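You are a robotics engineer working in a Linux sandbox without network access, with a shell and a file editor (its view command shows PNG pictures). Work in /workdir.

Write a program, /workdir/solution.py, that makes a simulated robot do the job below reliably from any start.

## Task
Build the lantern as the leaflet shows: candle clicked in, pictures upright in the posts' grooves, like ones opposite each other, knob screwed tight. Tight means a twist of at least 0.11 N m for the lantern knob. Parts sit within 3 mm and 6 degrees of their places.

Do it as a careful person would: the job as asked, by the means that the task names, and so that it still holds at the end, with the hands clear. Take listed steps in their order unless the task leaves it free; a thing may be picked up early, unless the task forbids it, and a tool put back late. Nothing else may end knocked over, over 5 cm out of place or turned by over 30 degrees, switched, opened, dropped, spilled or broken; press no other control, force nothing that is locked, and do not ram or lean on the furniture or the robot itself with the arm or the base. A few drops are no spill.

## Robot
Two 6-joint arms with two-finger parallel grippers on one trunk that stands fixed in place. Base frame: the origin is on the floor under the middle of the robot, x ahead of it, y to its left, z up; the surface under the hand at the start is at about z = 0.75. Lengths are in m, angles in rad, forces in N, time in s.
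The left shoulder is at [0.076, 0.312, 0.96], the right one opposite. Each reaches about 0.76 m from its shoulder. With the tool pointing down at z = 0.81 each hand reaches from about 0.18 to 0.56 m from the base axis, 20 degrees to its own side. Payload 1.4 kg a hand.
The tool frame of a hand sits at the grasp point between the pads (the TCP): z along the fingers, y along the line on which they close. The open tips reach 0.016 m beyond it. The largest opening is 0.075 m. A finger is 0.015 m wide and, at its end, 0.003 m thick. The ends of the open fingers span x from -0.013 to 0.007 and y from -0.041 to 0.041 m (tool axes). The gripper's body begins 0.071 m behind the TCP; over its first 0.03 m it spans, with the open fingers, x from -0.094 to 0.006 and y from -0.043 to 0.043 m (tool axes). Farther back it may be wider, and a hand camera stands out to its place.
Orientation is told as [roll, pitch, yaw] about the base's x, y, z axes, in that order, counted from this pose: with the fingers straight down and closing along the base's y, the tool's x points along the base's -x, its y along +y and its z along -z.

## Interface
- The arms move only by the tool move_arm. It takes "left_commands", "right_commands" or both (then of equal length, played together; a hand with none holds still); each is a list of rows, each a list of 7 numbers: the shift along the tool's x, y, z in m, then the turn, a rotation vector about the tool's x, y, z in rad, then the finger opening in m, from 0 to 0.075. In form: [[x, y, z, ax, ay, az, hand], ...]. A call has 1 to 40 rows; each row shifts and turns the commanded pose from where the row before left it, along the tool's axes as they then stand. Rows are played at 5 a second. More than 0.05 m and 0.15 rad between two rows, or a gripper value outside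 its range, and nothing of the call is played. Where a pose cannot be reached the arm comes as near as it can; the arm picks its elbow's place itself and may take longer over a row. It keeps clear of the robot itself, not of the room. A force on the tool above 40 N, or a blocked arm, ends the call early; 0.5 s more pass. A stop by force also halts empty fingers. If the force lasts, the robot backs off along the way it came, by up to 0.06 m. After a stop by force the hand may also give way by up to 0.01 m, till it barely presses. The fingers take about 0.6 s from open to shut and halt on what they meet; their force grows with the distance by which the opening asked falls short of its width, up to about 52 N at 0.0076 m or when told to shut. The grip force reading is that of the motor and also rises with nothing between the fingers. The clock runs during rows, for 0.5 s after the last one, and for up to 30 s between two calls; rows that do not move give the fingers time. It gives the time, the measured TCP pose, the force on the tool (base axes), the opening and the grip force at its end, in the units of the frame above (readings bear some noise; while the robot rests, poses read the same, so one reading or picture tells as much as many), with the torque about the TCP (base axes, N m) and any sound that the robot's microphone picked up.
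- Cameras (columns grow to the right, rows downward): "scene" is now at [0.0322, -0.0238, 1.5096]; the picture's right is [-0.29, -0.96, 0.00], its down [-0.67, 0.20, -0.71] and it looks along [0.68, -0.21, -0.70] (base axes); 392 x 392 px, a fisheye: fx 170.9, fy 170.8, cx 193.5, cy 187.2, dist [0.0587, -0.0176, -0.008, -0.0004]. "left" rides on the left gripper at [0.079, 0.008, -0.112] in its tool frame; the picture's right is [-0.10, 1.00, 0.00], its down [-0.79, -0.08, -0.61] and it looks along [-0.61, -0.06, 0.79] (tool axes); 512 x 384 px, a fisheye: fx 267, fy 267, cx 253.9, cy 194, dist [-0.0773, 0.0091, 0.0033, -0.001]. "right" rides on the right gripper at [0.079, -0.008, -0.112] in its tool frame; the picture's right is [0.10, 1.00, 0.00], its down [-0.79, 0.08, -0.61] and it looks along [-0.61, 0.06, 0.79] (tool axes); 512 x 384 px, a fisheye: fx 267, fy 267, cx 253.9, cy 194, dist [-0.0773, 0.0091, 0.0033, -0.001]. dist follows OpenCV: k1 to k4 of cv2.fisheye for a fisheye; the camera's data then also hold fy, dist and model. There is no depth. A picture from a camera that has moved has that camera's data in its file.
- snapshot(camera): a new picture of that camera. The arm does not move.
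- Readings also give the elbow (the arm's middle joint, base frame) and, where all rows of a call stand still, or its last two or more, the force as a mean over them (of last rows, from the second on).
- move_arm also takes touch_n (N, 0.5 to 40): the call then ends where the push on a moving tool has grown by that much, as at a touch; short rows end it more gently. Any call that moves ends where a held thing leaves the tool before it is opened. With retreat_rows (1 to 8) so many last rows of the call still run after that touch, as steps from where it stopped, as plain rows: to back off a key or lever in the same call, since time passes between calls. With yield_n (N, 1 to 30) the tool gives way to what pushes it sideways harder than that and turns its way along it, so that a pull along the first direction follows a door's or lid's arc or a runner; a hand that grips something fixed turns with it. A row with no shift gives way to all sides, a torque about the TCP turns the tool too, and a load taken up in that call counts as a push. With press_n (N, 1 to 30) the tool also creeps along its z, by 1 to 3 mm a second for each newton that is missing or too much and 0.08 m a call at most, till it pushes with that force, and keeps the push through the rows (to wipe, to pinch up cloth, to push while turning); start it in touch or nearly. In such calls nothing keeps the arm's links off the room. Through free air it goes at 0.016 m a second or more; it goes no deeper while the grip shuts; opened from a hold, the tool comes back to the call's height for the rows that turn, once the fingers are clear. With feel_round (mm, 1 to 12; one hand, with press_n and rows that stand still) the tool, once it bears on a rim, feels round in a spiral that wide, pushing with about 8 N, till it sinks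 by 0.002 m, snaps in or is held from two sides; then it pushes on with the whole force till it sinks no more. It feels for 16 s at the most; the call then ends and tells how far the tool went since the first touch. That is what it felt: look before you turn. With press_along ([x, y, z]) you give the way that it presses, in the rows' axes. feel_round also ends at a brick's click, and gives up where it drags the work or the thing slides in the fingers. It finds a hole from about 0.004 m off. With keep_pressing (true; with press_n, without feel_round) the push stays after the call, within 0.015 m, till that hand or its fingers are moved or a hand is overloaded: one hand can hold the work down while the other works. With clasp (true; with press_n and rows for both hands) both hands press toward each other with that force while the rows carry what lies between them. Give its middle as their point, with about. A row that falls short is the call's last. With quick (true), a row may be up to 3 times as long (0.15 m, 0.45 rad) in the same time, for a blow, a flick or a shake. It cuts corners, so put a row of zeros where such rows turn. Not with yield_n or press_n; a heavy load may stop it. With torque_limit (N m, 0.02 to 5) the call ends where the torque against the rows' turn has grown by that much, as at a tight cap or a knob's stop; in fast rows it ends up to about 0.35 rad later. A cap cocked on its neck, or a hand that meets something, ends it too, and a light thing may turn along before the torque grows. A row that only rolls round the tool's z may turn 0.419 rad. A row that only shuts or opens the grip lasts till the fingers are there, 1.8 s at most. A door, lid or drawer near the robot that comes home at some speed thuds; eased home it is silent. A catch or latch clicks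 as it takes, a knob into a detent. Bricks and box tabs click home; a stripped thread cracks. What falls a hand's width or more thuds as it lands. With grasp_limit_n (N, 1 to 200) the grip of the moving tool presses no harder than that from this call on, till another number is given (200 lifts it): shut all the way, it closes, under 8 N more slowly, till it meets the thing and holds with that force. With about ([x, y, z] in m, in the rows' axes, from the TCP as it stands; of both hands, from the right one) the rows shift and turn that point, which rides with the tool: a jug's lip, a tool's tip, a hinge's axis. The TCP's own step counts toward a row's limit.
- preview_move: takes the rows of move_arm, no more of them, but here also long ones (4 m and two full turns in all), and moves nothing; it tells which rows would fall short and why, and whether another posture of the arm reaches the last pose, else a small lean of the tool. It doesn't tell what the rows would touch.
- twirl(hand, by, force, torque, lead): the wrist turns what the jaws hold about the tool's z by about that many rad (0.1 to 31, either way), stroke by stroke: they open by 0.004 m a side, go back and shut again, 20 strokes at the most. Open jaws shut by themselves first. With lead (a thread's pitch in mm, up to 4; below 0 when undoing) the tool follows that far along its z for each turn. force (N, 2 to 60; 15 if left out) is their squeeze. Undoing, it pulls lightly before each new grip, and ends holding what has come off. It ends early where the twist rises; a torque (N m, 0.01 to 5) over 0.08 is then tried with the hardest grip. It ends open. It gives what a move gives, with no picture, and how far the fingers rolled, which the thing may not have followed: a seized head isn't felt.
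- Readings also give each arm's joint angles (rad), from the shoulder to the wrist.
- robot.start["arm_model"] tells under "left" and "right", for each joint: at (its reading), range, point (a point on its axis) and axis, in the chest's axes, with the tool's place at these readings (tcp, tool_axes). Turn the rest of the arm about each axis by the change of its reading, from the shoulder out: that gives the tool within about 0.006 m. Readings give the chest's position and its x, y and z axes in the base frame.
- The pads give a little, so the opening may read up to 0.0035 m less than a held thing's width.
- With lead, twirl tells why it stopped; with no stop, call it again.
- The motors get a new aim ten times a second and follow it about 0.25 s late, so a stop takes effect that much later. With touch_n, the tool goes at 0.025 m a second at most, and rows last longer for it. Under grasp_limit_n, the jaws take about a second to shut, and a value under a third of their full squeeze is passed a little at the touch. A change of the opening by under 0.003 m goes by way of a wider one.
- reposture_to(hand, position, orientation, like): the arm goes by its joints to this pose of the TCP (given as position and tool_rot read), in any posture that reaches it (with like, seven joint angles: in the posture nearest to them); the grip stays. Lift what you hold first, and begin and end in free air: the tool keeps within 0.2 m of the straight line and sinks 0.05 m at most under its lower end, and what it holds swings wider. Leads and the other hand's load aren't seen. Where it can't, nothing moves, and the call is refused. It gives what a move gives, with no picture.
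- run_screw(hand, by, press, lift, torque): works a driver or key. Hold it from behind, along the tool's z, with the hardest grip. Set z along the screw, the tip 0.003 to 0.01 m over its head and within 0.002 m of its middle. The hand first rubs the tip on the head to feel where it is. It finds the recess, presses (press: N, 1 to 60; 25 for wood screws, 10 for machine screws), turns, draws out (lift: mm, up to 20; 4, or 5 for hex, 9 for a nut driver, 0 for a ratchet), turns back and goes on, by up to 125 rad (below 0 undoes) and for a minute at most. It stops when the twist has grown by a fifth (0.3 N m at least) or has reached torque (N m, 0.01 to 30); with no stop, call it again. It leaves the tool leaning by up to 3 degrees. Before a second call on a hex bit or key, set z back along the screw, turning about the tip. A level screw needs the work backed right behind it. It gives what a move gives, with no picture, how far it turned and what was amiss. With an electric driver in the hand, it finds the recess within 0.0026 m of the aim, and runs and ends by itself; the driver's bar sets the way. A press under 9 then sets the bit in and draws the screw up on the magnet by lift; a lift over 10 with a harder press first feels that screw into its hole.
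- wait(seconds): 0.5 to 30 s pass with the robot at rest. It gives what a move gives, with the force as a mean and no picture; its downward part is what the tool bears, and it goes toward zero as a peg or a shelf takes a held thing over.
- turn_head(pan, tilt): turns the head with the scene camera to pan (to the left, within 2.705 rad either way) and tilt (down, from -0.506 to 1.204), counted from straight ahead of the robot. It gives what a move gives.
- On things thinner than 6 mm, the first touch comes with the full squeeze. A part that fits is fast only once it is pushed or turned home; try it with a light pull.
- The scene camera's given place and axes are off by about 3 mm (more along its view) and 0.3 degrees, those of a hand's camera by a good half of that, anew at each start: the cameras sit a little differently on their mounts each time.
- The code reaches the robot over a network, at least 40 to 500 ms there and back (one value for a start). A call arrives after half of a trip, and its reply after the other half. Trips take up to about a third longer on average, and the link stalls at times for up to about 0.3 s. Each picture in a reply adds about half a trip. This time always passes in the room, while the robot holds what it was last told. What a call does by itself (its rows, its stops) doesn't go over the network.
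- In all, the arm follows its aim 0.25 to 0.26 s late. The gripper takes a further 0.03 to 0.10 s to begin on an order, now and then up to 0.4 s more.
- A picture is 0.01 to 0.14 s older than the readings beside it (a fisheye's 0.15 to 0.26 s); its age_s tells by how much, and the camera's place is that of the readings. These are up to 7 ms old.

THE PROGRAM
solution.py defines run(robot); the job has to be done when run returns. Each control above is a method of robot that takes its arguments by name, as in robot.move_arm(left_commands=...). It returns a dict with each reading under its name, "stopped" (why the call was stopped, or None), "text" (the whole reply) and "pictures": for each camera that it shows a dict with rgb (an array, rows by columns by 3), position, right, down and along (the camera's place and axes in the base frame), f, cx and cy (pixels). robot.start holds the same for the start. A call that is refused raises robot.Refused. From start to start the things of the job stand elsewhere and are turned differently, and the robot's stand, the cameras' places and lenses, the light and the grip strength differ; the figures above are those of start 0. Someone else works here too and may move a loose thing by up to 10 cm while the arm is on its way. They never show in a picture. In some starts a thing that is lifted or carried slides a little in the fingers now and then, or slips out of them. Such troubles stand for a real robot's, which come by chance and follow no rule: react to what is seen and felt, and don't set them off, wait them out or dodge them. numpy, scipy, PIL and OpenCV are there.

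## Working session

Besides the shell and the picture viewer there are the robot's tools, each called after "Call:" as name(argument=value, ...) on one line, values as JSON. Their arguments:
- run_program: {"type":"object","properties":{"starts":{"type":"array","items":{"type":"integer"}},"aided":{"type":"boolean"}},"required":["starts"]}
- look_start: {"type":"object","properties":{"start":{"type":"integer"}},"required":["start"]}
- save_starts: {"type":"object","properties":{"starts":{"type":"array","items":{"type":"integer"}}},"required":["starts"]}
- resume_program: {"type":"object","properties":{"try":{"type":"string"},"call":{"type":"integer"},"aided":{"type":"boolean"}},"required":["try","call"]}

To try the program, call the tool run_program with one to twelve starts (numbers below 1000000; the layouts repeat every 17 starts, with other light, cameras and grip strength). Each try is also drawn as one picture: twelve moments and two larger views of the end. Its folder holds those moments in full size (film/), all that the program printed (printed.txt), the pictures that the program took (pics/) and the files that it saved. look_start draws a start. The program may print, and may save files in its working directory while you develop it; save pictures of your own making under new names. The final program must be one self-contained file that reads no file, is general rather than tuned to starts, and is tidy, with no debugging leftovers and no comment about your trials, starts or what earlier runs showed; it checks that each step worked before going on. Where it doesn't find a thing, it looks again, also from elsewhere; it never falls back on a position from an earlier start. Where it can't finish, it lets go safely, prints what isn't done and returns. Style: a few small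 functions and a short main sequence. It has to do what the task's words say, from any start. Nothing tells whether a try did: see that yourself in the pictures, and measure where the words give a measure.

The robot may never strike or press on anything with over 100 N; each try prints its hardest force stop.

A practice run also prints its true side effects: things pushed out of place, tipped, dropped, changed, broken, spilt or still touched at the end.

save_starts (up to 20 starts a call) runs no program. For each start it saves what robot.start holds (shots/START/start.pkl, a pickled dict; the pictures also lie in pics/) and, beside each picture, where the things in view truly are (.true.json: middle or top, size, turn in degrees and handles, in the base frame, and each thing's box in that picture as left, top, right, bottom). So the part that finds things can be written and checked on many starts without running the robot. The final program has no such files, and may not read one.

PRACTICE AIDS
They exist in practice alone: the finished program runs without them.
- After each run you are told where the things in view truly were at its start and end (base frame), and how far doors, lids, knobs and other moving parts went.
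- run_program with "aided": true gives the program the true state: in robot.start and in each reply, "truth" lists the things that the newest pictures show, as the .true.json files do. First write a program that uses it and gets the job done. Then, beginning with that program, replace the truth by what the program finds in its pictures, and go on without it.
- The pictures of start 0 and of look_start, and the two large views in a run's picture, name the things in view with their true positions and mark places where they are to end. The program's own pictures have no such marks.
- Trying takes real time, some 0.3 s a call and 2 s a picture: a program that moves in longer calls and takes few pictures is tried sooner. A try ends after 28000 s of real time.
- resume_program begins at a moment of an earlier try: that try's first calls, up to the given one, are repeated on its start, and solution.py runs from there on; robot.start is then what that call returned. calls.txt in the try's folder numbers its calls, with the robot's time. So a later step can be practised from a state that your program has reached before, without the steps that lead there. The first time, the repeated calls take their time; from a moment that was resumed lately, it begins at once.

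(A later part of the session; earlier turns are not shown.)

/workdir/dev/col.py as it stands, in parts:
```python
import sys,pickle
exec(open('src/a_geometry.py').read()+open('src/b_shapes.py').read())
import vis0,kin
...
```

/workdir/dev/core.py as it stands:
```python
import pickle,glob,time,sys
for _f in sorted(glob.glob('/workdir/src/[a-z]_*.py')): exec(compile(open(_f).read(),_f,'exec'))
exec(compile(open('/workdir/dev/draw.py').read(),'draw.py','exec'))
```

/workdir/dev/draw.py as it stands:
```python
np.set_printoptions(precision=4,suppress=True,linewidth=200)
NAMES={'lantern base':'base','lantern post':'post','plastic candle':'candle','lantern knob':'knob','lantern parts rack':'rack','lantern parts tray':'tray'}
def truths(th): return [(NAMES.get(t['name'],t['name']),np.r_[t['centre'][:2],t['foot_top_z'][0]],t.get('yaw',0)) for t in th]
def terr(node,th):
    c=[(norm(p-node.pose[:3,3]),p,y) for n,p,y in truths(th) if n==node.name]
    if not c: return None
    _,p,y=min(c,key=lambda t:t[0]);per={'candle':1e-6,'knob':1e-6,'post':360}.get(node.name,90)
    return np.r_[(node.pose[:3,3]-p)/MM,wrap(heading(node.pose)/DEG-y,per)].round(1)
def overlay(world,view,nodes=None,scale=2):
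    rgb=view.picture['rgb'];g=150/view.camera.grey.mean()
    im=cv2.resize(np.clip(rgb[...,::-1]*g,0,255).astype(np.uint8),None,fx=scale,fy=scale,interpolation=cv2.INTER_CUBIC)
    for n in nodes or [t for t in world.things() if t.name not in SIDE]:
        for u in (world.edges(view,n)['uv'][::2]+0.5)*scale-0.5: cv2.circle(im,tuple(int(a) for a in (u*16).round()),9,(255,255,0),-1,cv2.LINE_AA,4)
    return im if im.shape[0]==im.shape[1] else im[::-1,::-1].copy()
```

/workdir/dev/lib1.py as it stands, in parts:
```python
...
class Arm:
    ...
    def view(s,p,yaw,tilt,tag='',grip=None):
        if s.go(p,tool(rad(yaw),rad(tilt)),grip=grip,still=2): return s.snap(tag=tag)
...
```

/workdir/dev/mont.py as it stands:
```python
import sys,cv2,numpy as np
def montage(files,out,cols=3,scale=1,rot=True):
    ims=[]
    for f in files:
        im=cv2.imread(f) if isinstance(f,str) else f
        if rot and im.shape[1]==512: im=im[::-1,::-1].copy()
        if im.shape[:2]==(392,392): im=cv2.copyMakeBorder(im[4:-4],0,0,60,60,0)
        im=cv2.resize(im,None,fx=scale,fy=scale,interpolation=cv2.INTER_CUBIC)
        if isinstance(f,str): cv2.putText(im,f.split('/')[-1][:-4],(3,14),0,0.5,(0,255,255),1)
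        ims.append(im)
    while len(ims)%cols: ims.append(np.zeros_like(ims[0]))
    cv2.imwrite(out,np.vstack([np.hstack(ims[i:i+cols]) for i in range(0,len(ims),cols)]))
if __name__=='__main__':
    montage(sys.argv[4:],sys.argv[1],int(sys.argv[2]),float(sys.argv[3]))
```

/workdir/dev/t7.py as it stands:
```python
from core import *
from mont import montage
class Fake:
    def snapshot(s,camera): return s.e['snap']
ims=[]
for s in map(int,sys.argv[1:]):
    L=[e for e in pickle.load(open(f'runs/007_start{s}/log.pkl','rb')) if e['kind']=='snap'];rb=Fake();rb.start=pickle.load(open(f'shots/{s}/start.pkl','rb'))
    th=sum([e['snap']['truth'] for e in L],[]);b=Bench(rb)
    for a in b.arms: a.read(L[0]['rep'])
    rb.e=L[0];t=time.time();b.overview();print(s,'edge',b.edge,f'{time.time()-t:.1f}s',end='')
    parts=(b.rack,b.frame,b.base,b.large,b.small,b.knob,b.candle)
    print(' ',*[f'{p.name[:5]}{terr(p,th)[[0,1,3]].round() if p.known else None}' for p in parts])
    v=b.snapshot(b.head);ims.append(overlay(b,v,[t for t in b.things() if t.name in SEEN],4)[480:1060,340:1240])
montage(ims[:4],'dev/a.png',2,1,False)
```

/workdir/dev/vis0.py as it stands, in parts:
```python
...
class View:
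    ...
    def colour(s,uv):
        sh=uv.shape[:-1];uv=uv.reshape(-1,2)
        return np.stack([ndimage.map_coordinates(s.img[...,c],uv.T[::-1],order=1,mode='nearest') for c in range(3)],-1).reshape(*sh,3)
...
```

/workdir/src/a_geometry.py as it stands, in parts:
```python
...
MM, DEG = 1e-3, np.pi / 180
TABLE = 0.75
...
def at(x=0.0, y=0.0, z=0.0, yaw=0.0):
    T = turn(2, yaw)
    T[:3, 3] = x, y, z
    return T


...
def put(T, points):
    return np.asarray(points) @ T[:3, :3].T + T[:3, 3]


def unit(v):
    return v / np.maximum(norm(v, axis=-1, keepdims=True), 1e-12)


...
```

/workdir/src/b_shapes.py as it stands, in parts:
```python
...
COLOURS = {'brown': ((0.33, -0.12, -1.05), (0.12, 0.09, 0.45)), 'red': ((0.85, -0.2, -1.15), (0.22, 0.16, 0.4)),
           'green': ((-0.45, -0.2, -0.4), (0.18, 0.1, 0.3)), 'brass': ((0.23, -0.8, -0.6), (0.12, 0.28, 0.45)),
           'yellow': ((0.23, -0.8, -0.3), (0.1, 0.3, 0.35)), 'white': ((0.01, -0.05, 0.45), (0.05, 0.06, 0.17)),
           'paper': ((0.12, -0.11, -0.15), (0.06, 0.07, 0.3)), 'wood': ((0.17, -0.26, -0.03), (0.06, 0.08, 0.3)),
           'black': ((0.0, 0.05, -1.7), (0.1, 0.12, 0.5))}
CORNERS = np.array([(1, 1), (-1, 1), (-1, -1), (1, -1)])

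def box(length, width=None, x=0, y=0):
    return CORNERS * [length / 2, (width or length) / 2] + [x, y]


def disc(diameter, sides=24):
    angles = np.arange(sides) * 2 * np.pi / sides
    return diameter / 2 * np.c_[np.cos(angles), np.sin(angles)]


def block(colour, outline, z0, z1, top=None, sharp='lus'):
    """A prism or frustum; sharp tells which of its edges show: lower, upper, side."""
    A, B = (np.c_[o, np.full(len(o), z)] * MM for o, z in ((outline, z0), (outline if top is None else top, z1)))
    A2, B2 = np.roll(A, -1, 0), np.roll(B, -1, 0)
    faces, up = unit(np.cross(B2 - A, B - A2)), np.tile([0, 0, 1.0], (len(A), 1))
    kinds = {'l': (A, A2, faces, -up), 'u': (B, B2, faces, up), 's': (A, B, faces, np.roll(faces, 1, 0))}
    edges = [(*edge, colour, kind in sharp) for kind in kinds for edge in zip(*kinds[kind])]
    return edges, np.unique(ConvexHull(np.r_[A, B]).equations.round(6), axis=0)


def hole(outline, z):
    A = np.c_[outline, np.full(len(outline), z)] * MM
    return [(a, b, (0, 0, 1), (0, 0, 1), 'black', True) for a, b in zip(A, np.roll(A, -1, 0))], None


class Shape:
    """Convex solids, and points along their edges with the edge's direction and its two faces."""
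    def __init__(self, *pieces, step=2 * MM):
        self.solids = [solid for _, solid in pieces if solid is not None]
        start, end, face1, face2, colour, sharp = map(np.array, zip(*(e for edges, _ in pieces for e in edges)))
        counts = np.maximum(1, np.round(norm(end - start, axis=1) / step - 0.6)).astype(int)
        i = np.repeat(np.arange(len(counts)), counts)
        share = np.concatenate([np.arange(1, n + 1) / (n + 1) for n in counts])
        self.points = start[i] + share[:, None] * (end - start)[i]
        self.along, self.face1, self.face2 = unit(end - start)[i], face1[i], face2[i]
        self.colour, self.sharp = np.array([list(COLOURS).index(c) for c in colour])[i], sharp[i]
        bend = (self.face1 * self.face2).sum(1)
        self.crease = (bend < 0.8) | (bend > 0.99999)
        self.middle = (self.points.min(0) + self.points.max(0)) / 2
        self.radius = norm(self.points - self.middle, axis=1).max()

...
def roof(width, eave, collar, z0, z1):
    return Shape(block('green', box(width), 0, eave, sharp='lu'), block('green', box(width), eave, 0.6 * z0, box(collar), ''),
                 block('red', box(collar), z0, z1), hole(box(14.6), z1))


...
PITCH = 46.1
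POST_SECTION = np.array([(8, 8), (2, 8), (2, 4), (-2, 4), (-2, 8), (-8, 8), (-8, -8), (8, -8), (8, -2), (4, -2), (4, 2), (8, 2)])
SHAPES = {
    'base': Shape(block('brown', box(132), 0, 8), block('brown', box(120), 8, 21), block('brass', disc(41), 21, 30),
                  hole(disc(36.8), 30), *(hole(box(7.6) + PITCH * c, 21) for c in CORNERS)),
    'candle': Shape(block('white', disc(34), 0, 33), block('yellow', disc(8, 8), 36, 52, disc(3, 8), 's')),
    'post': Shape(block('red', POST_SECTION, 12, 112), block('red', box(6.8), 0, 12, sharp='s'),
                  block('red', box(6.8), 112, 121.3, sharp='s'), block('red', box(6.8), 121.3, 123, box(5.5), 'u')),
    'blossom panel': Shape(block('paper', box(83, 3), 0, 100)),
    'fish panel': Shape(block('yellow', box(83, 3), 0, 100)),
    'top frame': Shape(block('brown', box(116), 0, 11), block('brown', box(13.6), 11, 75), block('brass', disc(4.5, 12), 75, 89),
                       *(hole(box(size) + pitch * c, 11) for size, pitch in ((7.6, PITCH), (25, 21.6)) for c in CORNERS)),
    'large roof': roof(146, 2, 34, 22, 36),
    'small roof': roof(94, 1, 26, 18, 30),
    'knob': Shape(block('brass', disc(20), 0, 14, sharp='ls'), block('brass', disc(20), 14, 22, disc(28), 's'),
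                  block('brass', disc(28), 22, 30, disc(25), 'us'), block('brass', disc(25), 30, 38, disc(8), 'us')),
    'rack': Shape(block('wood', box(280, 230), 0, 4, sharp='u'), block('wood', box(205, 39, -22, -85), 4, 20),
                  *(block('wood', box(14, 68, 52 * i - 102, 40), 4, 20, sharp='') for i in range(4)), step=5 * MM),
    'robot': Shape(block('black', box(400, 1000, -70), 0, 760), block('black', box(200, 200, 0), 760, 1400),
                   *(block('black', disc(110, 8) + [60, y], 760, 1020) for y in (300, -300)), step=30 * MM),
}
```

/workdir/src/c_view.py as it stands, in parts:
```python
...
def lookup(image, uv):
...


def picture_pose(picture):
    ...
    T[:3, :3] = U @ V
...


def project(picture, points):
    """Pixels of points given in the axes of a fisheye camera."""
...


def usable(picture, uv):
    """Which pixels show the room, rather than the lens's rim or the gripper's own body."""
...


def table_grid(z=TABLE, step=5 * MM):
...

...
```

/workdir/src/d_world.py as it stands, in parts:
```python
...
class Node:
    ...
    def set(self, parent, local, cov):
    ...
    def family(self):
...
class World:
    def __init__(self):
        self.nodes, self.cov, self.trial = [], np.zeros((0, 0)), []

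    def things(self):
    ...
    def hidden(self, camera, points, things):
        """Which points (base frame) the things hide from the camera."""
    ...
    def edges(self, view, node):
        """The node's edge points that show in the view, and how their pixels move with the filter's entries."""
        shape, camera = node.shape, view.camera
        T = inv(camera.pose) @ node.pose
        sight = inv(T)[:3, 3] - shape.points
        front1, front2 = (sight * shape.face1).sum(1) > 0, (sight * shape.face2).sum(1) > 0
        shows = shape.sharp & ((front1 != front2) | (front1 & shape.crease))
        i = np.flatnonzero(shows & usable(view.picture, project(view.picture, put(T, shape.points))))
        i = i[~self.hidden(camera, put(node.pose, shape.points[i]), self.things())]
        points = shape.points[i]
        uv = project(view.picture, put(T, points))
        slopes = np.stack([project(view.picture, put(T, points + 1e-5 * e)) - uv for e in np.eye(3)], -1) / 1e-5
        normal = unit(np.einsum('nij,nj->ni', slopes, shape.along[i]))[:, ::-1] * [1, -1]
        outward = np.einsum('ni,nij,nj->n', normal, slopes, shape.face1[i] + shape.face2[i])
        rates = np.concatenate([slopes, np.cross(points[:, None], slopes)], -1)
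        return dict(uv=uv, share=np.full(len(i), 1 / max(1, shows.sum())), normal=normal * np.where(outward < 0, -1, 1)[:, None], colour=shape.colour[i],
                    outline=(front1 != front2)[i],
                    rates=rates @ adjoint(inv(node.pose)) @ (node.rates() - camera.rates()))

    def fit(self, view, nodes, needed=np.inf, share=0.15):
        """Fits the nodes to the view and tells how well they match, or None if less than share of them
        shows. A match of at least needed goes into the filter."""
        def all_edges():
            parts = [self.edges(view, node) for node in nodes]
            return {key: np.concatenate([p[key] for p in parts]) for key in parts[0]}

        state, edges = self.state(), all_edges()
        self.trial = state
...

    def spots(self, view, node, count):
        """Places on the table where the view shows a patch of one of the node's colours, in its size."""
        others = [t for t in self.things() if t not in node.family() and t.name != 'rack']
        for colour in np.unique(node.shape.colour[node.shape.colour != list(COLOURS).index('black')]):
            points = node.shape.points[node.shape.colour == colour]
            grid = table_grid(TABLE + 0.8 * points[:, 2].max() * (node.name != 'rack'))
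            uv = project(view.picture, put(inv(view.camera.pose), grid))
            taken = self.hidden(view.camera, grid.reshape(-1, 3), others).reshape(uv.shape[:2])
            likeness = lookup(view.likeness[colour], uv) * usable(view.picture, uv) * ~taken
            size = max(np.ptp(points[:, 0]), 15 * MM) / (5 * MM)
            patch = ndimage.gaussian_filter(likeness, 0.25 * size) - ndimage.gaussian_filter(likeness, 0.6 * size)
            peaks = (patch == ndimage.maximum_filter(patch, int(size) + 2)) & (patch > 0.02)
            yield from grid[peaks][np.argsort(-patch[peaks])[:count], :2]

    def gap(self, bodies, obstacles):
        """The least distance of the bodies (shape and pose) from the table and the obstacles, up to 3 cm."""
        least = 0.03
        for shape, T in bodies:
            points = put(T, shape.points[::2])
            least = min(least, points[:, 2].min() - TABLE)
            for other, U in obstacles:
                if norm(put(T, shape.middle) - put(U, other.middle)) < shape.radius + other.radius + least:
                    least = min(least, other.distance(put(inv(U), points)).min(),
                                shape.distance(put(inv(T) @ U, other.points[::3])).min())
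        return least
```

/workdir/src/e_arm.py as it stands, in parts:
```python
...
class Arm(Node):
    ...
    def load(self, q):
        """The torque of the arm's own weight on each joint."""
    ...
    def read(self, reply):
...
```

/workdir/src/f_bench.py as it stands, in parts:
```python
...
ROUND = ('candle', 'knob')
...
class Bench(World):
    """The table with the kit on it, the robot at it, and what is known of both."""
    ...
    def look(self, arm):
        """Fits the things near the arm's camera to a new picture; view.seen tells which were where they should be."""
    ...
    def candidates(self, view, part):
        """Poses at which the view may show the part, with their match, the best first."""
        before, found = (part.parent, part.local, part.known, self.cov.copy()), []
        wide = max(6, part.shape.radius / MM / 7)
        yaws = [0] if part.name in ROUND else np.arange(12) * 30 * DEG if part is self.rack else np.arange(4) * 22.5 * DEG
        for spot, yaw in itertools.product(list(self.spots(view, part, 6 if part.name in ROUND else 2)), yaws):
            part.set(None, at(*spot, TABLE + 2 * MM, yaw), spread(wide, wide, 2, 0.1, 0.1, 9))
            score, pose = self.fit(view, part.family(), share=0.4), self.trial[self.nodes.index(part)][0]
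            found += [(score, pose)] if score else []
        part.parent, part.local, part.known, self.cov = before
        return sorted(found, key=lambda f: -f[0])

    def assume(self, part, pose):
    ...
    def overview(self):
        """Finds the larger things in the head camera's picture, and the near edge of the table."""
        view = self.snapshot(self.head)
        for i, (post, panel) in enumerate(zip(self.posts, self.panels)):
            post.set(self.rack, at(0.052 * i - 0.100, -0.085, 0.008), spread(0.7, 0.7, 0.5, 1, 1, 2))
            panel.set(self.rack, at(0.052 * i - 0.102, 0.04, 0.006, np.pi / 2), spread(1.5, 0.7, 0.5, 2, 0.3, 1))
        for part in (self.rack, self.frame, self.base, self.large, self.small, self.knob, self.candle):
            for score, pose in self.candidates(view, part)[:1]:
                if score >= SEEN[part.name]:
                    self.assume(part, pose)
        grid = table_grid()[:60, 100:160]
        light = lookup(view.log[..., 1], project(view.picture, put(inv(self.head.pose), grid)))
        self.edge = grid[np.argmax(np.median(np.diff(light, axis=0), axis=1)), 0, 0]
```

View /workdir/dev/a.png

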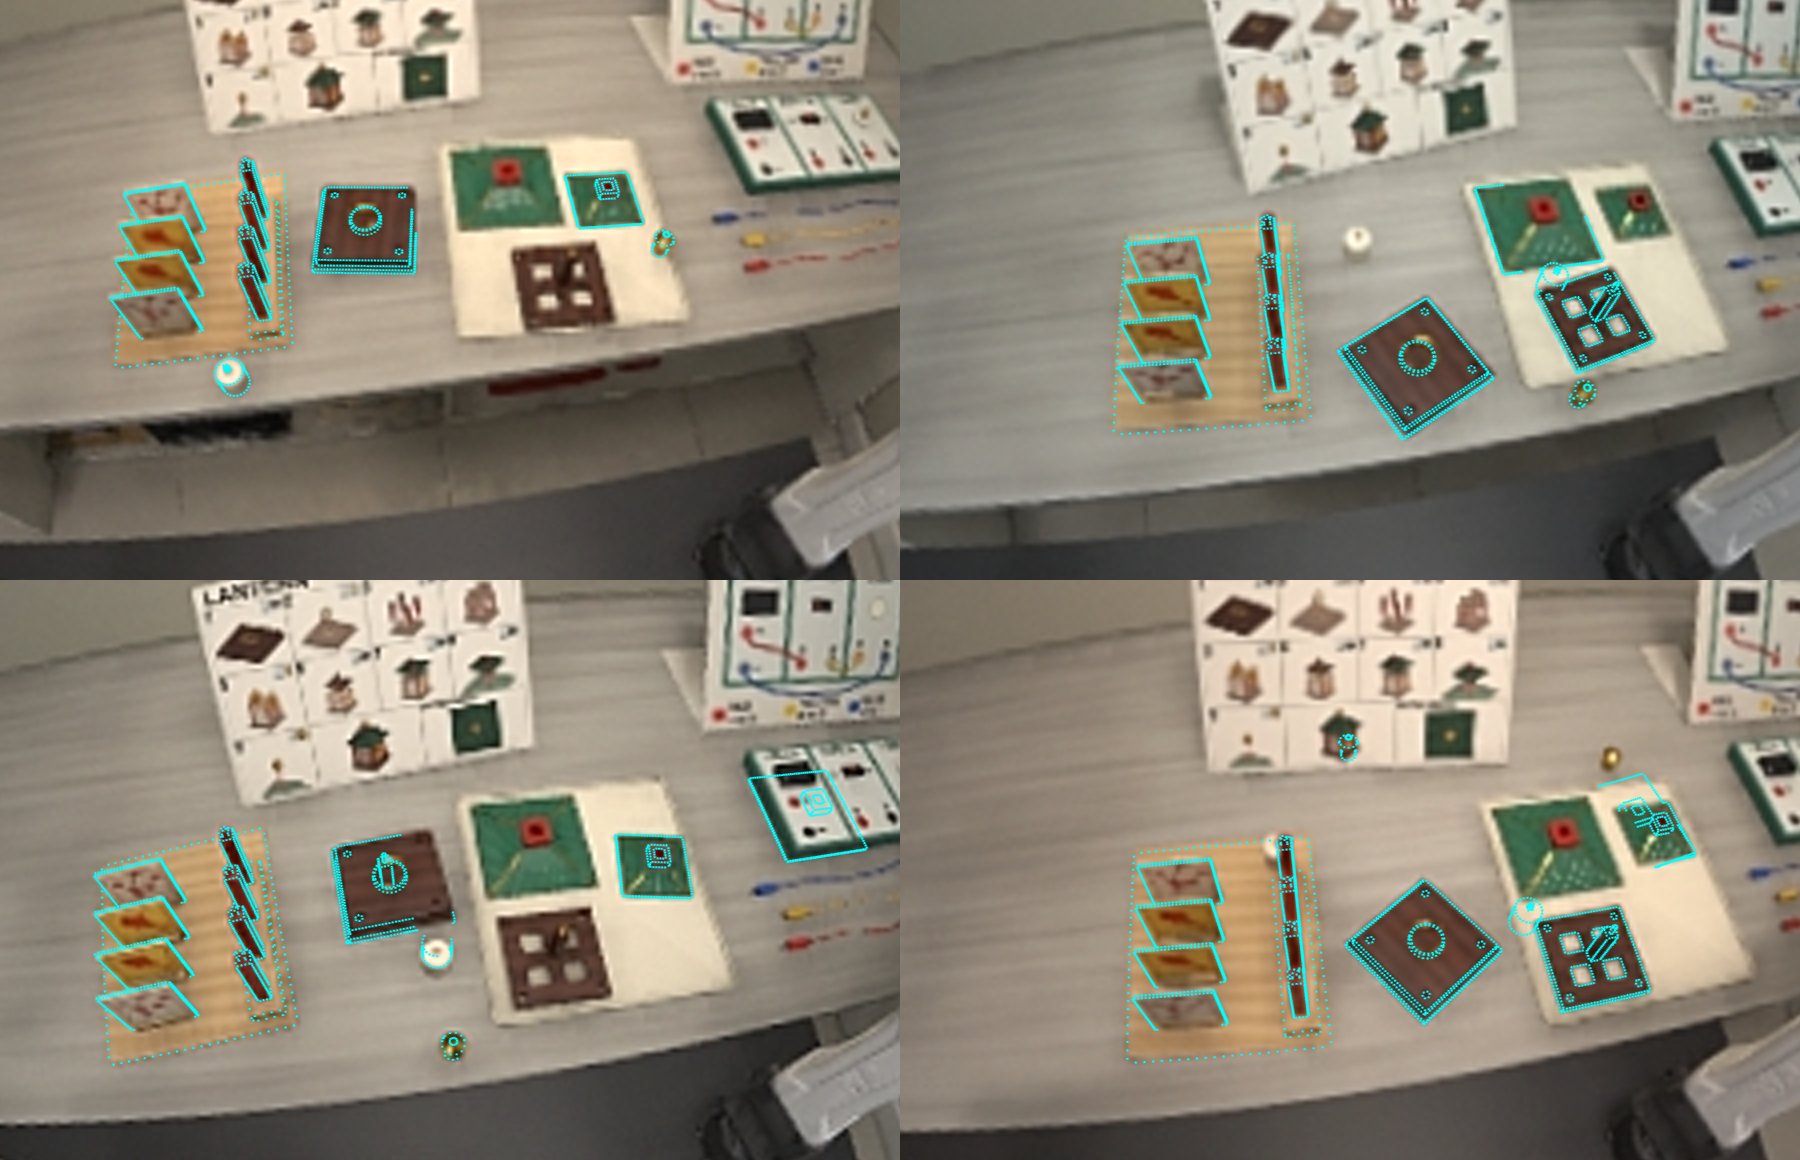

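```bash
cd /workdir; python3 - <<'E'
s=open('src/b_shapes.py').read()
s=s.replace('''    kinds = {'l': (A, A2, faces, -up), 'u': (B, B2, faces, up), 's': (A, B, faces, np.roll(faces, 1, 0))}
    edges = [(*edge, colour, kind in sharp) for kind in kinds for edge in zip(*kinds[kind])]
''','''    kinds = {'l': (A, A2, faces, -up), 'u': (B, B2, faces, up), 's': (A, B, faces, np.roll(faces, 1, 0))}
    edges = [(*edge, colour, SHARP if kind in sharp else SOFT) for kind in kinds for edge in zip(*kinds[kind])]
    skin = [((A + B) / 2, (A2 + B2) / 2, faces, faces), (0.7 * B + 0.3 * B.mean(0), 0.7 * B2 + 0.3 * B.mean(0), up, up)]
    edges += [(*line, colour, SKIN) for lines in skin for line in zip(*lines)]
''')
s=s.replace("""'black', True) for a, b""","""'black', SHARP) for a, b""")
s=s.replace("""CORNERS = np""","""SHARP, SOFT, SKIN = range(3)       # kinds of lines: edges that show, edges that don't, lines across a face
CORNERS = np""")
s=s.replace("start, end, face1, face2, colour, sharp =","start, end, face1, face2, colour, kind =")
s=s.replace("self.colour, self.sharp = np.array([list(COLOURS).index(c) for c in colour])[i], sharp[i]","self.colour, self.kind = np.array([list(COLOURS).index(c) for c in colour])[i], kind[i]")
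open('src/b_shapes.py','w').write(s)
s=open('src/d_world.py').read()
s=s.replace("shows = shape.sharp & (","shows = (shape.kind == SHARP) & (")
s=s.replace('''    def fit(self, view''','''    def tone(self, view, node):
        """How well those faces of the node that show have their colours, for each colour."""
        shape, T = node.shape, inv(view.camera.pose) @ node.pose
        front = (unit(inv(T)[:3, 3] - shape.points) * shape.face1).sum(1) > 0.2
        i = np.flatnonzero((shape.kind == SKIN) & front & usable(view.picture, project(view.picture, put(T, shape.points))))
        i = i[~self.hidden(view.camera, put(node.pose, shape.points[i]), self.things())]
        uv, colours = project(view.picture, put(T, shape.points[i])), shape.colour[i]
        return {list(COLOURS)[c]: lookup(view.likeness[c], uv[colours == c]).mean() for c in np.unique(colours)}

    def fit(self, view''')
s=s.replace("""            grid = table_grid(TABLE + 0.8 * points[:, 2].max() * (node.name != 'rack'))
""","""            grid = table_grid(TABLE + 2 * MM + np.percentile(points[:, 2], 60))
""")
s=s.replace("usable(view.picture, uv) * ~taken","usable(view.picture, uv) * ~taken * (grid[..., 0] > self.edge)")
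s=s.replace("self.nodes, self.cov, self.trial = [], np.zeros((0, 0)), []","self.nodes, self.cov, self.trial, self.edge = [], np.zeros((0, 0)), [], 0.0")
open('src/d_world.py','w').write(s)
E
cat > dev/t8.py <<'E'
from core import *
class Fake:
    def snapshot(s,camera): return s.e['snap']
R=[]
for s in map(int,sys.argv[1:]):
    L=[e for e in pickle.load(open(f'runs/007_start{s}/log.pkl','rb')) if e['kind']=='snap'];rb=Fake();rb.start=pickle.load(open(f'shots/{s}/start.pkl','rb'))
    th=sum([e['snap']['truth'] for e in L],[]);b=Bench(rb);TT={n:(q,y) for n,q,y in truths(th)}
    for a in b.arms: a.read(L[0]['rep'])
    rb.e=L[0];b.overview()
    parts=(b.frame,b.base,b.large,b.small,b.knob,b.candle)
    for p in parts: p.known=False
    def collect(v,p,cam):
        known=p.known;p.known=False;loc=p.local;cov=b.cov.copy();got=[]
        for sc,T in b.candidates(v,p):
            if any(norm(T[:2,3]-g)<0.01 for g in got): continue
            got.append(T[:2,3]);p.local=T;p.known=True
            R.append((s,cam,p.name,norm(T[:2,3]-TT[p.name][0][:2])<0.022,sc,b.tone(v,p),T[:2,3]));p.known=False
        p.known=known;p.local=loc;b.cov=cov
    v=b.snapshot(b.head)
    for p in parts:
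        collect(v,p,'scene');b.assume(p,at(*TT[p.name][0],TT[p.name][1]*DEG))
    for e in L[1:]:
        rb.e=e;a=b.arms[e['h']=='right'];a.read(e['rep']);v=b.look(a)
        for p in parts: collect(v,p,'hand')
pickle.dump(R,open(f'dev/t8_{sys.argv[1]}.pkl','wb'))
E
(python3 dev/t8.py 0 2 4 5 & python3 dev/t8.py 7 9 10 15; wait); cat > dev/t9.py <<'E'
import pickle,numpy as np
R=pickle.load(open('dev/t8_0.pkl','rb'))+pickle.load(open('dev/t8_7.pkl','rb'))
for n in('top frame','base','large roof','small roof','lantern knob'[8:],'candle'):
  for cam in('scene','hand'):
    for ok in(1,0):
        r=[x for x in R if x[1]==cam and x[2]==n and x[3]==ok]
        f=lambda x:x[4]*np.mean(list(x[5].values()) or [0])**.5
        r.sort(key=lambda x:f(x)*(1 if ok else -1))
        print(n,cam,ok,len(r),' | '.join(f"{x[4]:.2f} "+','.join(f'{k[:3]}{v:.2f}' for k,v in x[5].items()) for x in r[:5]))
E
python3 dev/t9.py
```

```text
Still running in the background as job /tmp/bash_jobs.1000/816f42e69632 (pid 2512).
```

```bash
cat /tmp/bash_jobs.1000/816f42e69632/stdout /tmp/bash_jobs.1000/816f42e69632/stderr; echo $OMP_NUM_THREADS $OPENBLAS_NUM_THREADS
```

```text
top frame scene 1 6 0.65 bro0.54,bra0.19 | 0.86 bro0.56,bra0.31 | 0.86 bro0.59,bra0.29 | 0.89 bro0.52,bra0.37 | 0.94 bro0.57,bra0.28
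top frame scene 0 24 0.65 bro0.83,bra0.25 | 0.67 bro0.77,bra0.20 | 0.65 bro0.84,bra0.18 | 0.66 bro0.84,bra0.09 | 0.64 bro0.85,bra0.13
top frame hand 1 30 0.38 bro0.51,bra0.11 | 0.40 bro0.49,bra0.15 | 0.42 bro0.50,bra0.10 | 0.43 bro0.58,bra0.07 | 0.42 bro0.53,bra0.15
top frame hand 0 187 0.79 bro0.55 | 0.73 bro0.38 | 0.96 bro0.34,bra0.02 | 0.66 bro0.67,bra0.06 | 0.54 bro0.47
base scene 1 9 0.60 bro0.60,bra0.33 | 0.87 bro0.52,bra0.31 | 0.92 bro0.55,bra0.35 | 0.94 bro0.68,bra0.31 | 0.95 bro0.70,bra0.38
base scene 0 45 0.63 bro0.38,bra0.19 | 0.55 bro0.15,bra0.08 | 0.50 bro0.12,bra0.15 | 0.49 bro0.09,bra0.18 | 0.45 bro0.18,bra0.12
base hand 1 35 0.50 bro0.57,bra0.19 | 0.60 bro0.61,bra0.22 | 0.72 bro0.60,bra0.28 | 0.85 bro0.54,bra0.14 | 0.86 bro0.59,bra0.07
base hand 0 201 0.88 bro0.26,bra0.07 | 0.55 bro0.20,bra0.46 | 0.55 bro0.11,bra0.41 | 0.42 bro0.13,bra0.56 | 0.60 bro0.07,bra0.26
large roof scene 1 4 0.66 gre0.59 | 0.90 gre0.47 | 1.06 red0.26,gre0.61 | 1.19 red0.54,gre0.60
large roof scene 0 59 0.68 red0.00,gre0.38 | 0.52 red0.26,gre0.28 | 0.63 red0.00,gre0.35 | 0.67 red0.00,gre0.29 | 0.69 red0.00,gre0.27
large roof hand 1 37 0.31 red0.26,gre0.71 | 0.47 red0.23,gre0.46 | 0.46 red0.43,gre0.62 | 0.64 red0.30,gre0.43 | 0.59 red0.30,gre0.62
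large roof hand 0 161 1.06 red0.14,gre0.48 | 0.80 red0.22,gre0.61 | 0.76 red0.17,gre0.41 | 0.61 red0.24,gre0.56 | 0.62 red0.34,gre0.33
small roof scene 1 7 1.01 red0.45,gre0.40 | 1.00 red0.42,gre0.45 | 1.03 red0.45,gre0.40 | 1.02 red0.42,gre0.45 | 1.07 red0.46,gre0.44
small roof scene 0 33 0.80 red0.00,gre0.46 | 0.82 red0.00,gre0.44 | 0.73 red0.00,gre0.36 | 0.70 red0.00,gre0.38 | 0.72 red0.00,gre0.28
small roof hand 1 22 1.03 gre0.33 | 0.94 red0.43,gre0.37 | 0.95 red0.41,gre0.39 | 1.01 red0.30,gre0.43 | 0.97 red0.42,gre0.41
small roof hand 0 114 1.04 red0.18,gre0.41 | 0.75 red0.00,gre0.55 | 0.78 red0.01,gre0.37 | 0.74 red0.01,gre0.36 | 0.70 red0.00,gre0.40
knob scene 1 8 0.62 bra0.22 | 0.74 bra0.24 | 0.79 bra0.29 | 0.86 bra0.43 | 0.83 bra0.57
knob scene 0 29 0.68 bra0.66 | 0.70 bra0.59 | 0.62 bra0.65 | 0.72 bra0.48 | 0.77 bra0.41
knob hand 1 18 0.89 bra0.31 | 0.82 bra0.41 | 0.93 bra0.34 | 0.99 bra0.38 | 1.03 bra0.38
knob hand 0 149 0.83 bra0.45 | 0.82 bra0.41 | 0.71 bra0.51 | 0.81 bra0.36 | 0.66 bra0.51
candle scene 1 6 0.53 yel0.03,whi0.62 | 0.68 yel0.04,whi0.50 | 0.68 yel0.04,whi0.53 | 0.72 yel0.04,whi0.55 | 0.84 yel0.04,whi0.59
candle scene 0 52 0.53 whi0.90 | 0.83 yel0.01,whi0.60 | 0.75 yel0.03,whi0.71 | 0.74 yel0.01,whi0.70 | 0.71 yel0.04,whi0.74
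candle hand 1 18 0.60 yel0.10,whi0.43 | 0.67 yel0.10,whi0.47 | 0.74 yel0.09,whi0.39 | 0.66 yel0.18,whi0.45 | 0.69 yel0.14,whi0.46
candle hand 0 288 0.77 whi0.78 | 0.58 whi0.87 | 0.60 yel0.88,whi0.42 | 0.50 whi0.81 | 0.55 whi0.67
```

```bash
cd /workdir; export OMP_NUM_THREADS=1; python3 - <<'E'
import json,glob,pickle,numpy as np
names=set()
for s in range(17):
    th=[]
    for f in glob.glob(f'shots/{s}/pics/*.true.json'): th+=json.load(open(f))['things']
    names|={t['name'] for t in th}
    d={t['name']:t for t in th}
    r=d.get('lantern parts rack')
    print(s,r and (r['centre'][:2],r['yaw']),[(k[:14],np.round(np.subtract(v['centre'][:2],r['centre'][:2]),3).tolist(),v['yaw']) for k,v in d.items() if r and any(w in k for w in('leaf','tray','knob','candle','base'))])
print(names)
E
python3 - <<'E'
import sys;sys.path.insert(0,'/workdir/dev')
import pickle,numpy as np,cv2
ims=[]
for s in(0,2,4,5,7,9,10,15):
  for nm in('plastic candle','lantern knob'):
    best=None
    for e in pickle.load(open(f'/workdir/runs/007_start{s}/log.pkl','rb')):
        if e['kind']!='snap':continue
        for cam,p in e['snap']['pictures'].items():
            if cam=='scene':continue
            for t in e['snap']['truth']:
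                if t['name']==nm:
                    from core import project,put,inv,picture_pose,usable
                    c=put(inv(picture_pose(p)),t['centre']);uv=project(p,c)
                    if usable(p,uv) and 40<uv[0]<470 and 40<uv[1]<340 and (best is None or np.linalg.norm(c)<best[0]): best=(np.linalg.norm(c),p,uv)
    if best:
        im=cv2.getRectSubPix(best[1]['rgb'],(90,90),tuple(best[2]))[::-1,::-1,::-1];im=cv2.resize(im,None,fx=2.5,fy=2.5,interpolation=cv2.INTER_CUBIC)
    else: im=np.zeros((225,225,3),np.uint8)
    ims.append(im)
cv2.imwrite('/workdir/dev/a.png',np.vstack([np.hstack(ims[0::2]),np.hstack(ims[1::2])]))
E
```

```text
0 ([0.545, 0.22], -90.0) [('lantern base', [0.021, -0.223], 171.0), ('plastic candle', [-0.18, -0.046], -104.0), ('lantern knob', [-0.069, -0.608], 86.0), ('lantern parts ', [-0.012, -0.477], -94.0)]
1 ([0.409, 0.231], -91.0) [('lantern base', [-0.054, -0.261], 79.0), ('plastic candle', [-0.178, -0.052], -180.0), ('lantern knob', [-0.147, -0.593], -116.0), ('lantern parts ', [-0.009, -0.511], -90.0)]
2 ([0.445, 0.082], -93.0) [('lantern base', [-0.099, -0.242], 27.0), ('plastic candle', [0.07, -0.198], 95.0), ('lantern knob', [-0.177, -0.425], -109.0), ('lantern parts ', [0.005, -0.512], -90.0)]
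3 ([0.486, 0.123], -92.0) [('lantern base', [-0.082, -0.232], 64.0), ('plastic candle', [0.007, 0.13], 76.0), ('lantern knob', [-0.106, -0.633], 59.0), ('lantern parts ', [0.002, -0.495], -89.0)]
4 ([0.406, 0.237], -83.0) [('lantern base', [0.042, -0.259], -85.0), ('plastic candle', [-0.072, -0.298], 29.0), ('lantern knob', [-0.179, -0.3], 10.0), ('lantern parts ', [-0.002, -0.505], -91.0)]
5 ([0.388, 0.074], -93.0) [('lantern base', [-0.045, -0.234], 33.0), ('plastic candle', [0.101, -0.078], -130.0), ('lantern knob', [0.193, -0.57], -134.0), ('lantern parts ', [-0.007, -0.502], -90.0)]
6 ([0.506, 0.134], -93.0) [('lantern base', [0.094, -0.23], -167.0), ('plastic candle', [-0.101, -0.288], -17.0), ('lantern knob', [-0.12, -0.589], 26.0), ('lantern parts ', [-0.009, -0.503], -89.0)]
7 ([0.445, 0.17], -90.0) [('lantern base', [-0.108, -0.223], -95.0), ('plastic candle', [-0.157, -0.103], -101.0), ('lantern parts ', [0.005, -0.5], -90.0)]
8 None []
9 None []
10 ([0.506, 0.238], -88.0) [('lantern base', [0.095, -0.242], 78.0), ('plastic candle', [-0.182, 0.001], 25.0), ('lantern knob', [-0.036, -0.213], -30.0), ('lantern parts ', [-0.012, -0.5], -86.0)]
11 ([0.506, 0.229], -91.0) [('lantern base', [0.042, -0.221], -70.0), ('plastic candle', [-0.136, 0.015], -76.0), ('lantern knob', [-0.126, -0.634], -28.0), ('lantern parts ', [-0.021, -0.492], -82.0)]
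12 None []
13 ([0.452, 0.175], -89.0) [('lantern base', [-0.049, -0.221], 116.0), ('plastic candle', [0.107, -0.193], -64.0), ('lantern knob', [-0.085, -0.345], 17.0), ('lantern parts ', [-0.014, -0.506], -83.0)]
14 ([0.445, 0.12], -90.0) [('lantern base', [-0.085, -0.225], 112.0), ('plastic candle', [0.159, -0.059], 96.0), ('lantern knob', [-0.042, -0.547], 73.0), ('lantern parts ', [0.005, -0.5], -90.0)]
15 ([0.395, 0.12], -90.0) [('lantern base', [0.023, -0.243], -93.0), ('plastic candle', [0.101, 0.057], 71.0), ('lantern knob', [-0.175, -0.416], 53.0), ('lantern parts ', [0.013, -0.504], -89.0)]
16 ([0.425, 0.139], -87.0) [('lantern base', [0.082, -0.229], -81.0), ('plastic candle', [0.127, -0.071], 154.0), ('lantern knob', [-0.004, -0.589], 20.0), ('lantern parts ', [0.011, -0.494], -87.0)]
{'red plug', 'blue plug', 'top frame', 'large roof', 'lantern post', 'blossom panel', 'lantern knob', 'plastic candle', 'fish panel', 'lantern base', 'lantern parts tray', 'small roof', 'lantern parts rack', 'yellow plug'}
```

View /workdir/dev/a.png

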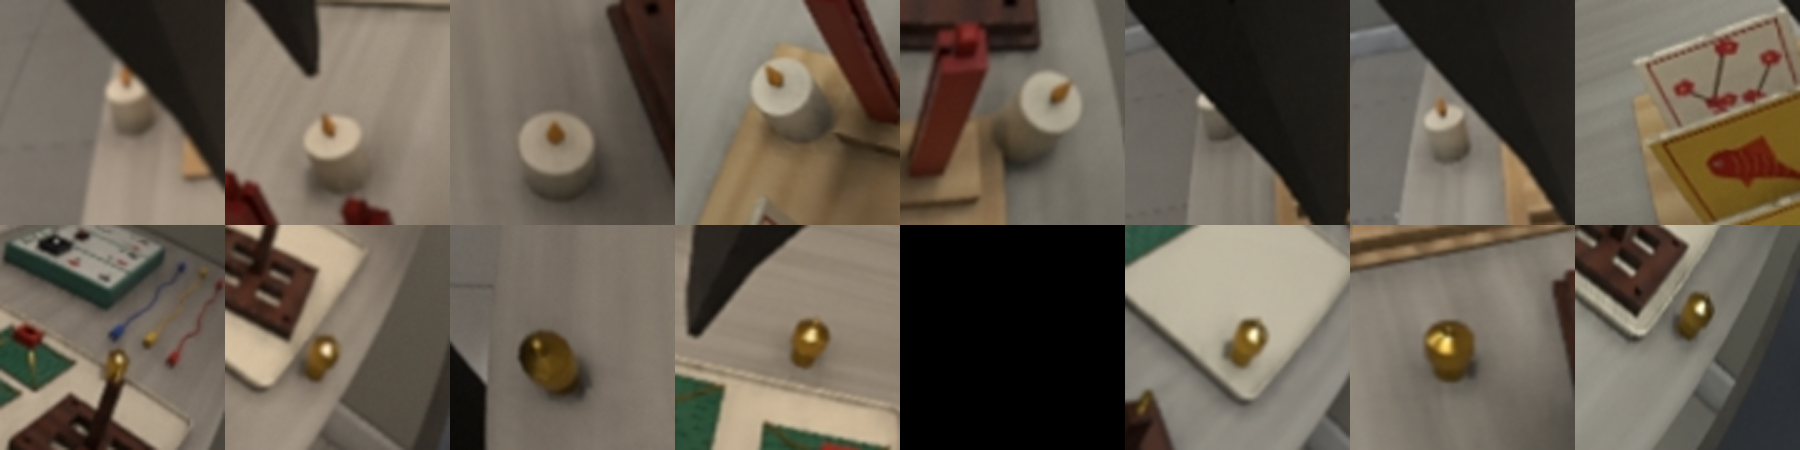

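```bash
cd /workdir; export OMP_NUM_THREADS=1; python3 - <<'E'
s=open('src/b_shapes.py').read()
s=s.replace("""top=None, sharp='lus'):
    \"\"\"A prism or frustum; sharp tells which of its edges show: lower, upper, side.\"\"\"""","""top=None, shows='lusft'):
    \"\"\"A prism or frustum; shows tells what can be made out: lower, upper and side edges, faces, top.\"\"\"""")
s=s.replace('''    kinds = {'l': (A, A2, faces, -up), 'u': (B, B2, faces, up), 's': (A, B, faces, np.roll(faces, 1, 0))}
    edges = [(*edge, colour, SHARP if kind in sharp else SOFT) for kind in kinds for edge in zip(*kinds[kind])]
    skin = [((A + B) / 2, (A2 + B2) / 2, faces, faces), (0.7 * B + 0.3 * B.mean(0), 0.7 * B2 + 0.3 * B.mean(0), up, up)]
    edges += [(*line, colour, SKIN) for lines in skin for line in zip(*lines)]
''','''    lines = {'l': (A, A2, faces, -up), 'u': (B, B2, faces, up), 's': (A, B, faces, np.roll(faces, 1, 0)),
             'f': ((A + B) / 2, (A2 + B2) / 2, faces, faces), 't': (0.7 * B + 0.3 * B.mean(0), 0.7 * B2 + 0.3 * B.mean(0), up, up)}
    edges = [(*line, colour, SOFT if key not in shows else SKIN if key in 'ft' else SHARP)
             for key in lines for line in zip(*lines[key])]
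''')
s=s.replace("kinds of lines: edges that show, edges that don't, lines across a face","kinds of lines: edges that show, lines that don't, lines that show a face's colour")
s=s.replace("0, eave, sharp='lu'), block('green', box(width), eave, 0.6 * z0, box(collar), ''),","0, eave, shows='lu'), block('green', box(width), eave, 0.6 * z0, box(collar), 'f'),")
a=s.index("SHAPES = {");b=s.index("    'robot'")
s=s[:a]+'''SHAPES = {
    'base': Shape(block('brown', box(132), 0, 8), block('brown', box(120), 8, 21), block('brass', disc(41), 21, 30, shows='lus'),
                  hole(disc(36.8), 30), *(hole(box(7.6) + PITCH * c, 21) for c in CORNERS)),
    'candle': Shape(block('white', disc(34), 0, 33, shows='lust'), block('orange', disc(9, 8), 39, 52, disc(3, 8), 'sf')),
    'post': Shape(block('red', POST_SECTION, 12, 112, shows='lusf'), block('red', box(6.8), 0, 12, shows='s'),
                  block('red', box(6.8), 112, 121.3, shows='s'), block('red', box(6.8), 121.3, 123, box(5.5), 'u')),
    'blossom panel': Shape(block('paper', box(83, 3), 0, 100, shows='lusf')),
    'fish panel': Shape(block('yellow', box(83, 3), 0, 100, shows='lusf')),
    'top frame': Shape(block('brown', box(116), 0, 11), block('brown', box(13.6), 11, 75, shows='lusf'),
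                       block('brass', disc(4.5, 12), 75, 89, shows='lus'),
                       *(hole(box(size) + pitch * c, 11) for size, pitch in ((7.6, PITCH), (25, 21.6)) for c in CORNERS)),
    'large roof': roof(146, 2, 34, 22, 36),
    'small roof': roof(94, 1, 26, 18, 30),
    'knob': Shape(block('brass', disc(20), 0, 14, shows='lsf'), block('brass', disc(20), 14, 22, disc(28), 'sf'),
                  block('brass', disc(28), 22, 30, disc(25), 'usf'), block('brass', disc(25), 30, 38, disc(8), 'usf')),
    'rack': Shape(block('wood', box(280, 230), 0, 4, shows='ut'), block('wood', box(205, 39, -22, -85), 4, 20, shows='lus'),
                  *(block('wood', box(14, 68, 52 * i - 102, 40), 4, 20, shows='') for i in range(4)), step=5 * MM),
'''+s[b:]
s=s.replace("""           'black': ((0.0""","""           'orange': ((0.4, -0.5, -0.3), (0.18, 0.22, 0.4)), 'black': ((0.0""")
open('src/b_shapes.py','w').write(s)
s=open('src/d_world.py').read()
a=s.index("    def spots(");b=s.index("    def gap(")
s=s[:a]+'''    def spots(self, view, node, count):
        """Places on the table where the view shows patches of the node's colours, in their sizes."""
        others = [t for t in self.things() if t not in node.family() and t.name != 'rack']
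        skin, merit = node.shape.kind == SKIN, 1
        for colour in np.unique(node.shape.colour[skin]):
            points = node.shape.points[node.shape.colour == colour]
            grid = table_grid(TABLE + 2 * MM + np.median(node.shape.points[skin & (node.shape.colour == colour), 2]))
            uv = project(view.picture, put(inv(view.camera.pose), grid))
            taken = self.hidden(view.camera, grid.reshape(-1, 3), others).reshape(uv.shape[:2])
            likeness = lookup(view.likeness[colour], uv) * usable(view.picture, uv) * ~taken * (grid[..., 0] > self.edge)
            size = max(np.ptp(points[:, 0]), 15 * MM) / (5 * MM)
            patch = ndimage.gaussian_filter(likeness, 0.25 * size) - ndimage.gaussian_filter(likeness, 0.6 * size)
            merit = merit * (patch.clip(0) + 0.003)
        peaks = merit == ndimage.maximum_filter(merit, 9)
        return grid[peaks][np.argsort(-merit[peaks])[:count], :2]

'''+s[b:]
open('src/d_world.py','w').write(s)
s=open('src/f_bench.py').read()
s=s.replace("list(self.spots(view, part, 6 if part.name in ROUND else 2))","self.spots(view, part, 6 if part.name in ROUND else 2)")
s=s.replace("for part in (self.rack, self.frame, self.base,","for part in (self.rack, self.base, self.frame,")
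a=s.index("        grid = table_grid()[:60")
edge=s[a:];s=s[:a]
s=s.replace("""        view = self.snapshot(self.head)
        for i, (post""","""        view = self.snapshot(self.head)
"""+edge+"""        for i, (post""")
open('src/f_bench.py','w').write(s)
s=open('dev/core.py').read()
open('dev/core.py','w').write("import os;os.environ['OMP_NUM_THREADS']=os.environ['OPENBLAS_NUM_THREADS']='1'\nimport cv2;cv2.setNumThreads(1)\n"+s)
E
python3 -m cProfile -s tottime dev/t7.py 0 2 | head -30
```

```text
0 edge 0.3350000000000002 10.1s  rack[4. 4. 0.] top fNone base[ 2.  4. -0.] largeNone small[ 7.  2. -0.] knob[7. 3. 0.] candl[ 138. -438.    0.]
2 edge 0.23000000000000007 9.7s  rack[-2.  4.  2.] top f[ 1.  1. -1.] base[-2.  5. -3.] largeNone small[ 29. 176.   1.] knob[2. 3. 0.] candl[-110. -312.    0.]
         10906630 function calls (10838796 primitive calls) in 20.749 seconds

   Ordered by: internal time

   ncalls  tottime  percall  cumtime  percall filename:lineno(function)
   303327    2.998    0.000    2.998    0.000 {method 'reduce' of 'numpy.ufunc' objects}
    29702    2.294    0.000    4.844    0.000 b_shapes.py:62(hides)
      136    1.095    0.008   18.905    0.139 d_world.py:92(fit)
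     3405    0.882    0.000    0.882    0.000 {remap}
    52443    0.878    0.000    2.648    0.000 numeric.py:1556(cross)
      135    0.753    0.006    3.075    0.023 c_view.py:73(search)
   358944    0.691    0.000    1.091    0.000 numeric.py:1420(normalize_axis_tuple)
     2579    0.569    0.000   13.068    0.005 d_world.py:64(edges)
    37834    0.546    0.000    0.897    0.000 _linalg.py:557(inv)
   159178    0.499    0.000    0.835    0.000 a_geometry.py:30(turn)
     2599    0.461    0.000   10.395    0.004 d_world.py:52(hidden)
   160030    0.439    0.000    1.612    0.000 numeric.py:1482(moveaxis)
   104626    0.424    0.000    0.440    0.000 a_geometry.py:62(put)
   256758    0.407    0.000    0.408    0.000 _methods.py:98(_clip)
      573    0.407    0.001    1.809    0.003 c_view.py:61(match)
    10408    0.373    0.000    1.223    0.000 a_geometry.py:90(forward)
    12925    0.364    0.000    0.757    0.000 c_view.py:18(project)
      151    0.352    0.002    0.356    0.002 _linalg.py:1689(svd)
      632    0.322    0.001   13.248    0.021 d_world.py:95(all_edges)
   182253    0.303    0.000    0.422    0.000 _twodim_base_impl.py:176(eye)
      361    0.303    0.001    0.717    0.002 c_view.py:90(offsets)
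    24993    0.277    0.000    0.380    0.000 _index_tricks_impl.py:344(__getitem__)
    35954    0.256    0.000    1.196    0.000 _linalg.py:2623(norm)
```

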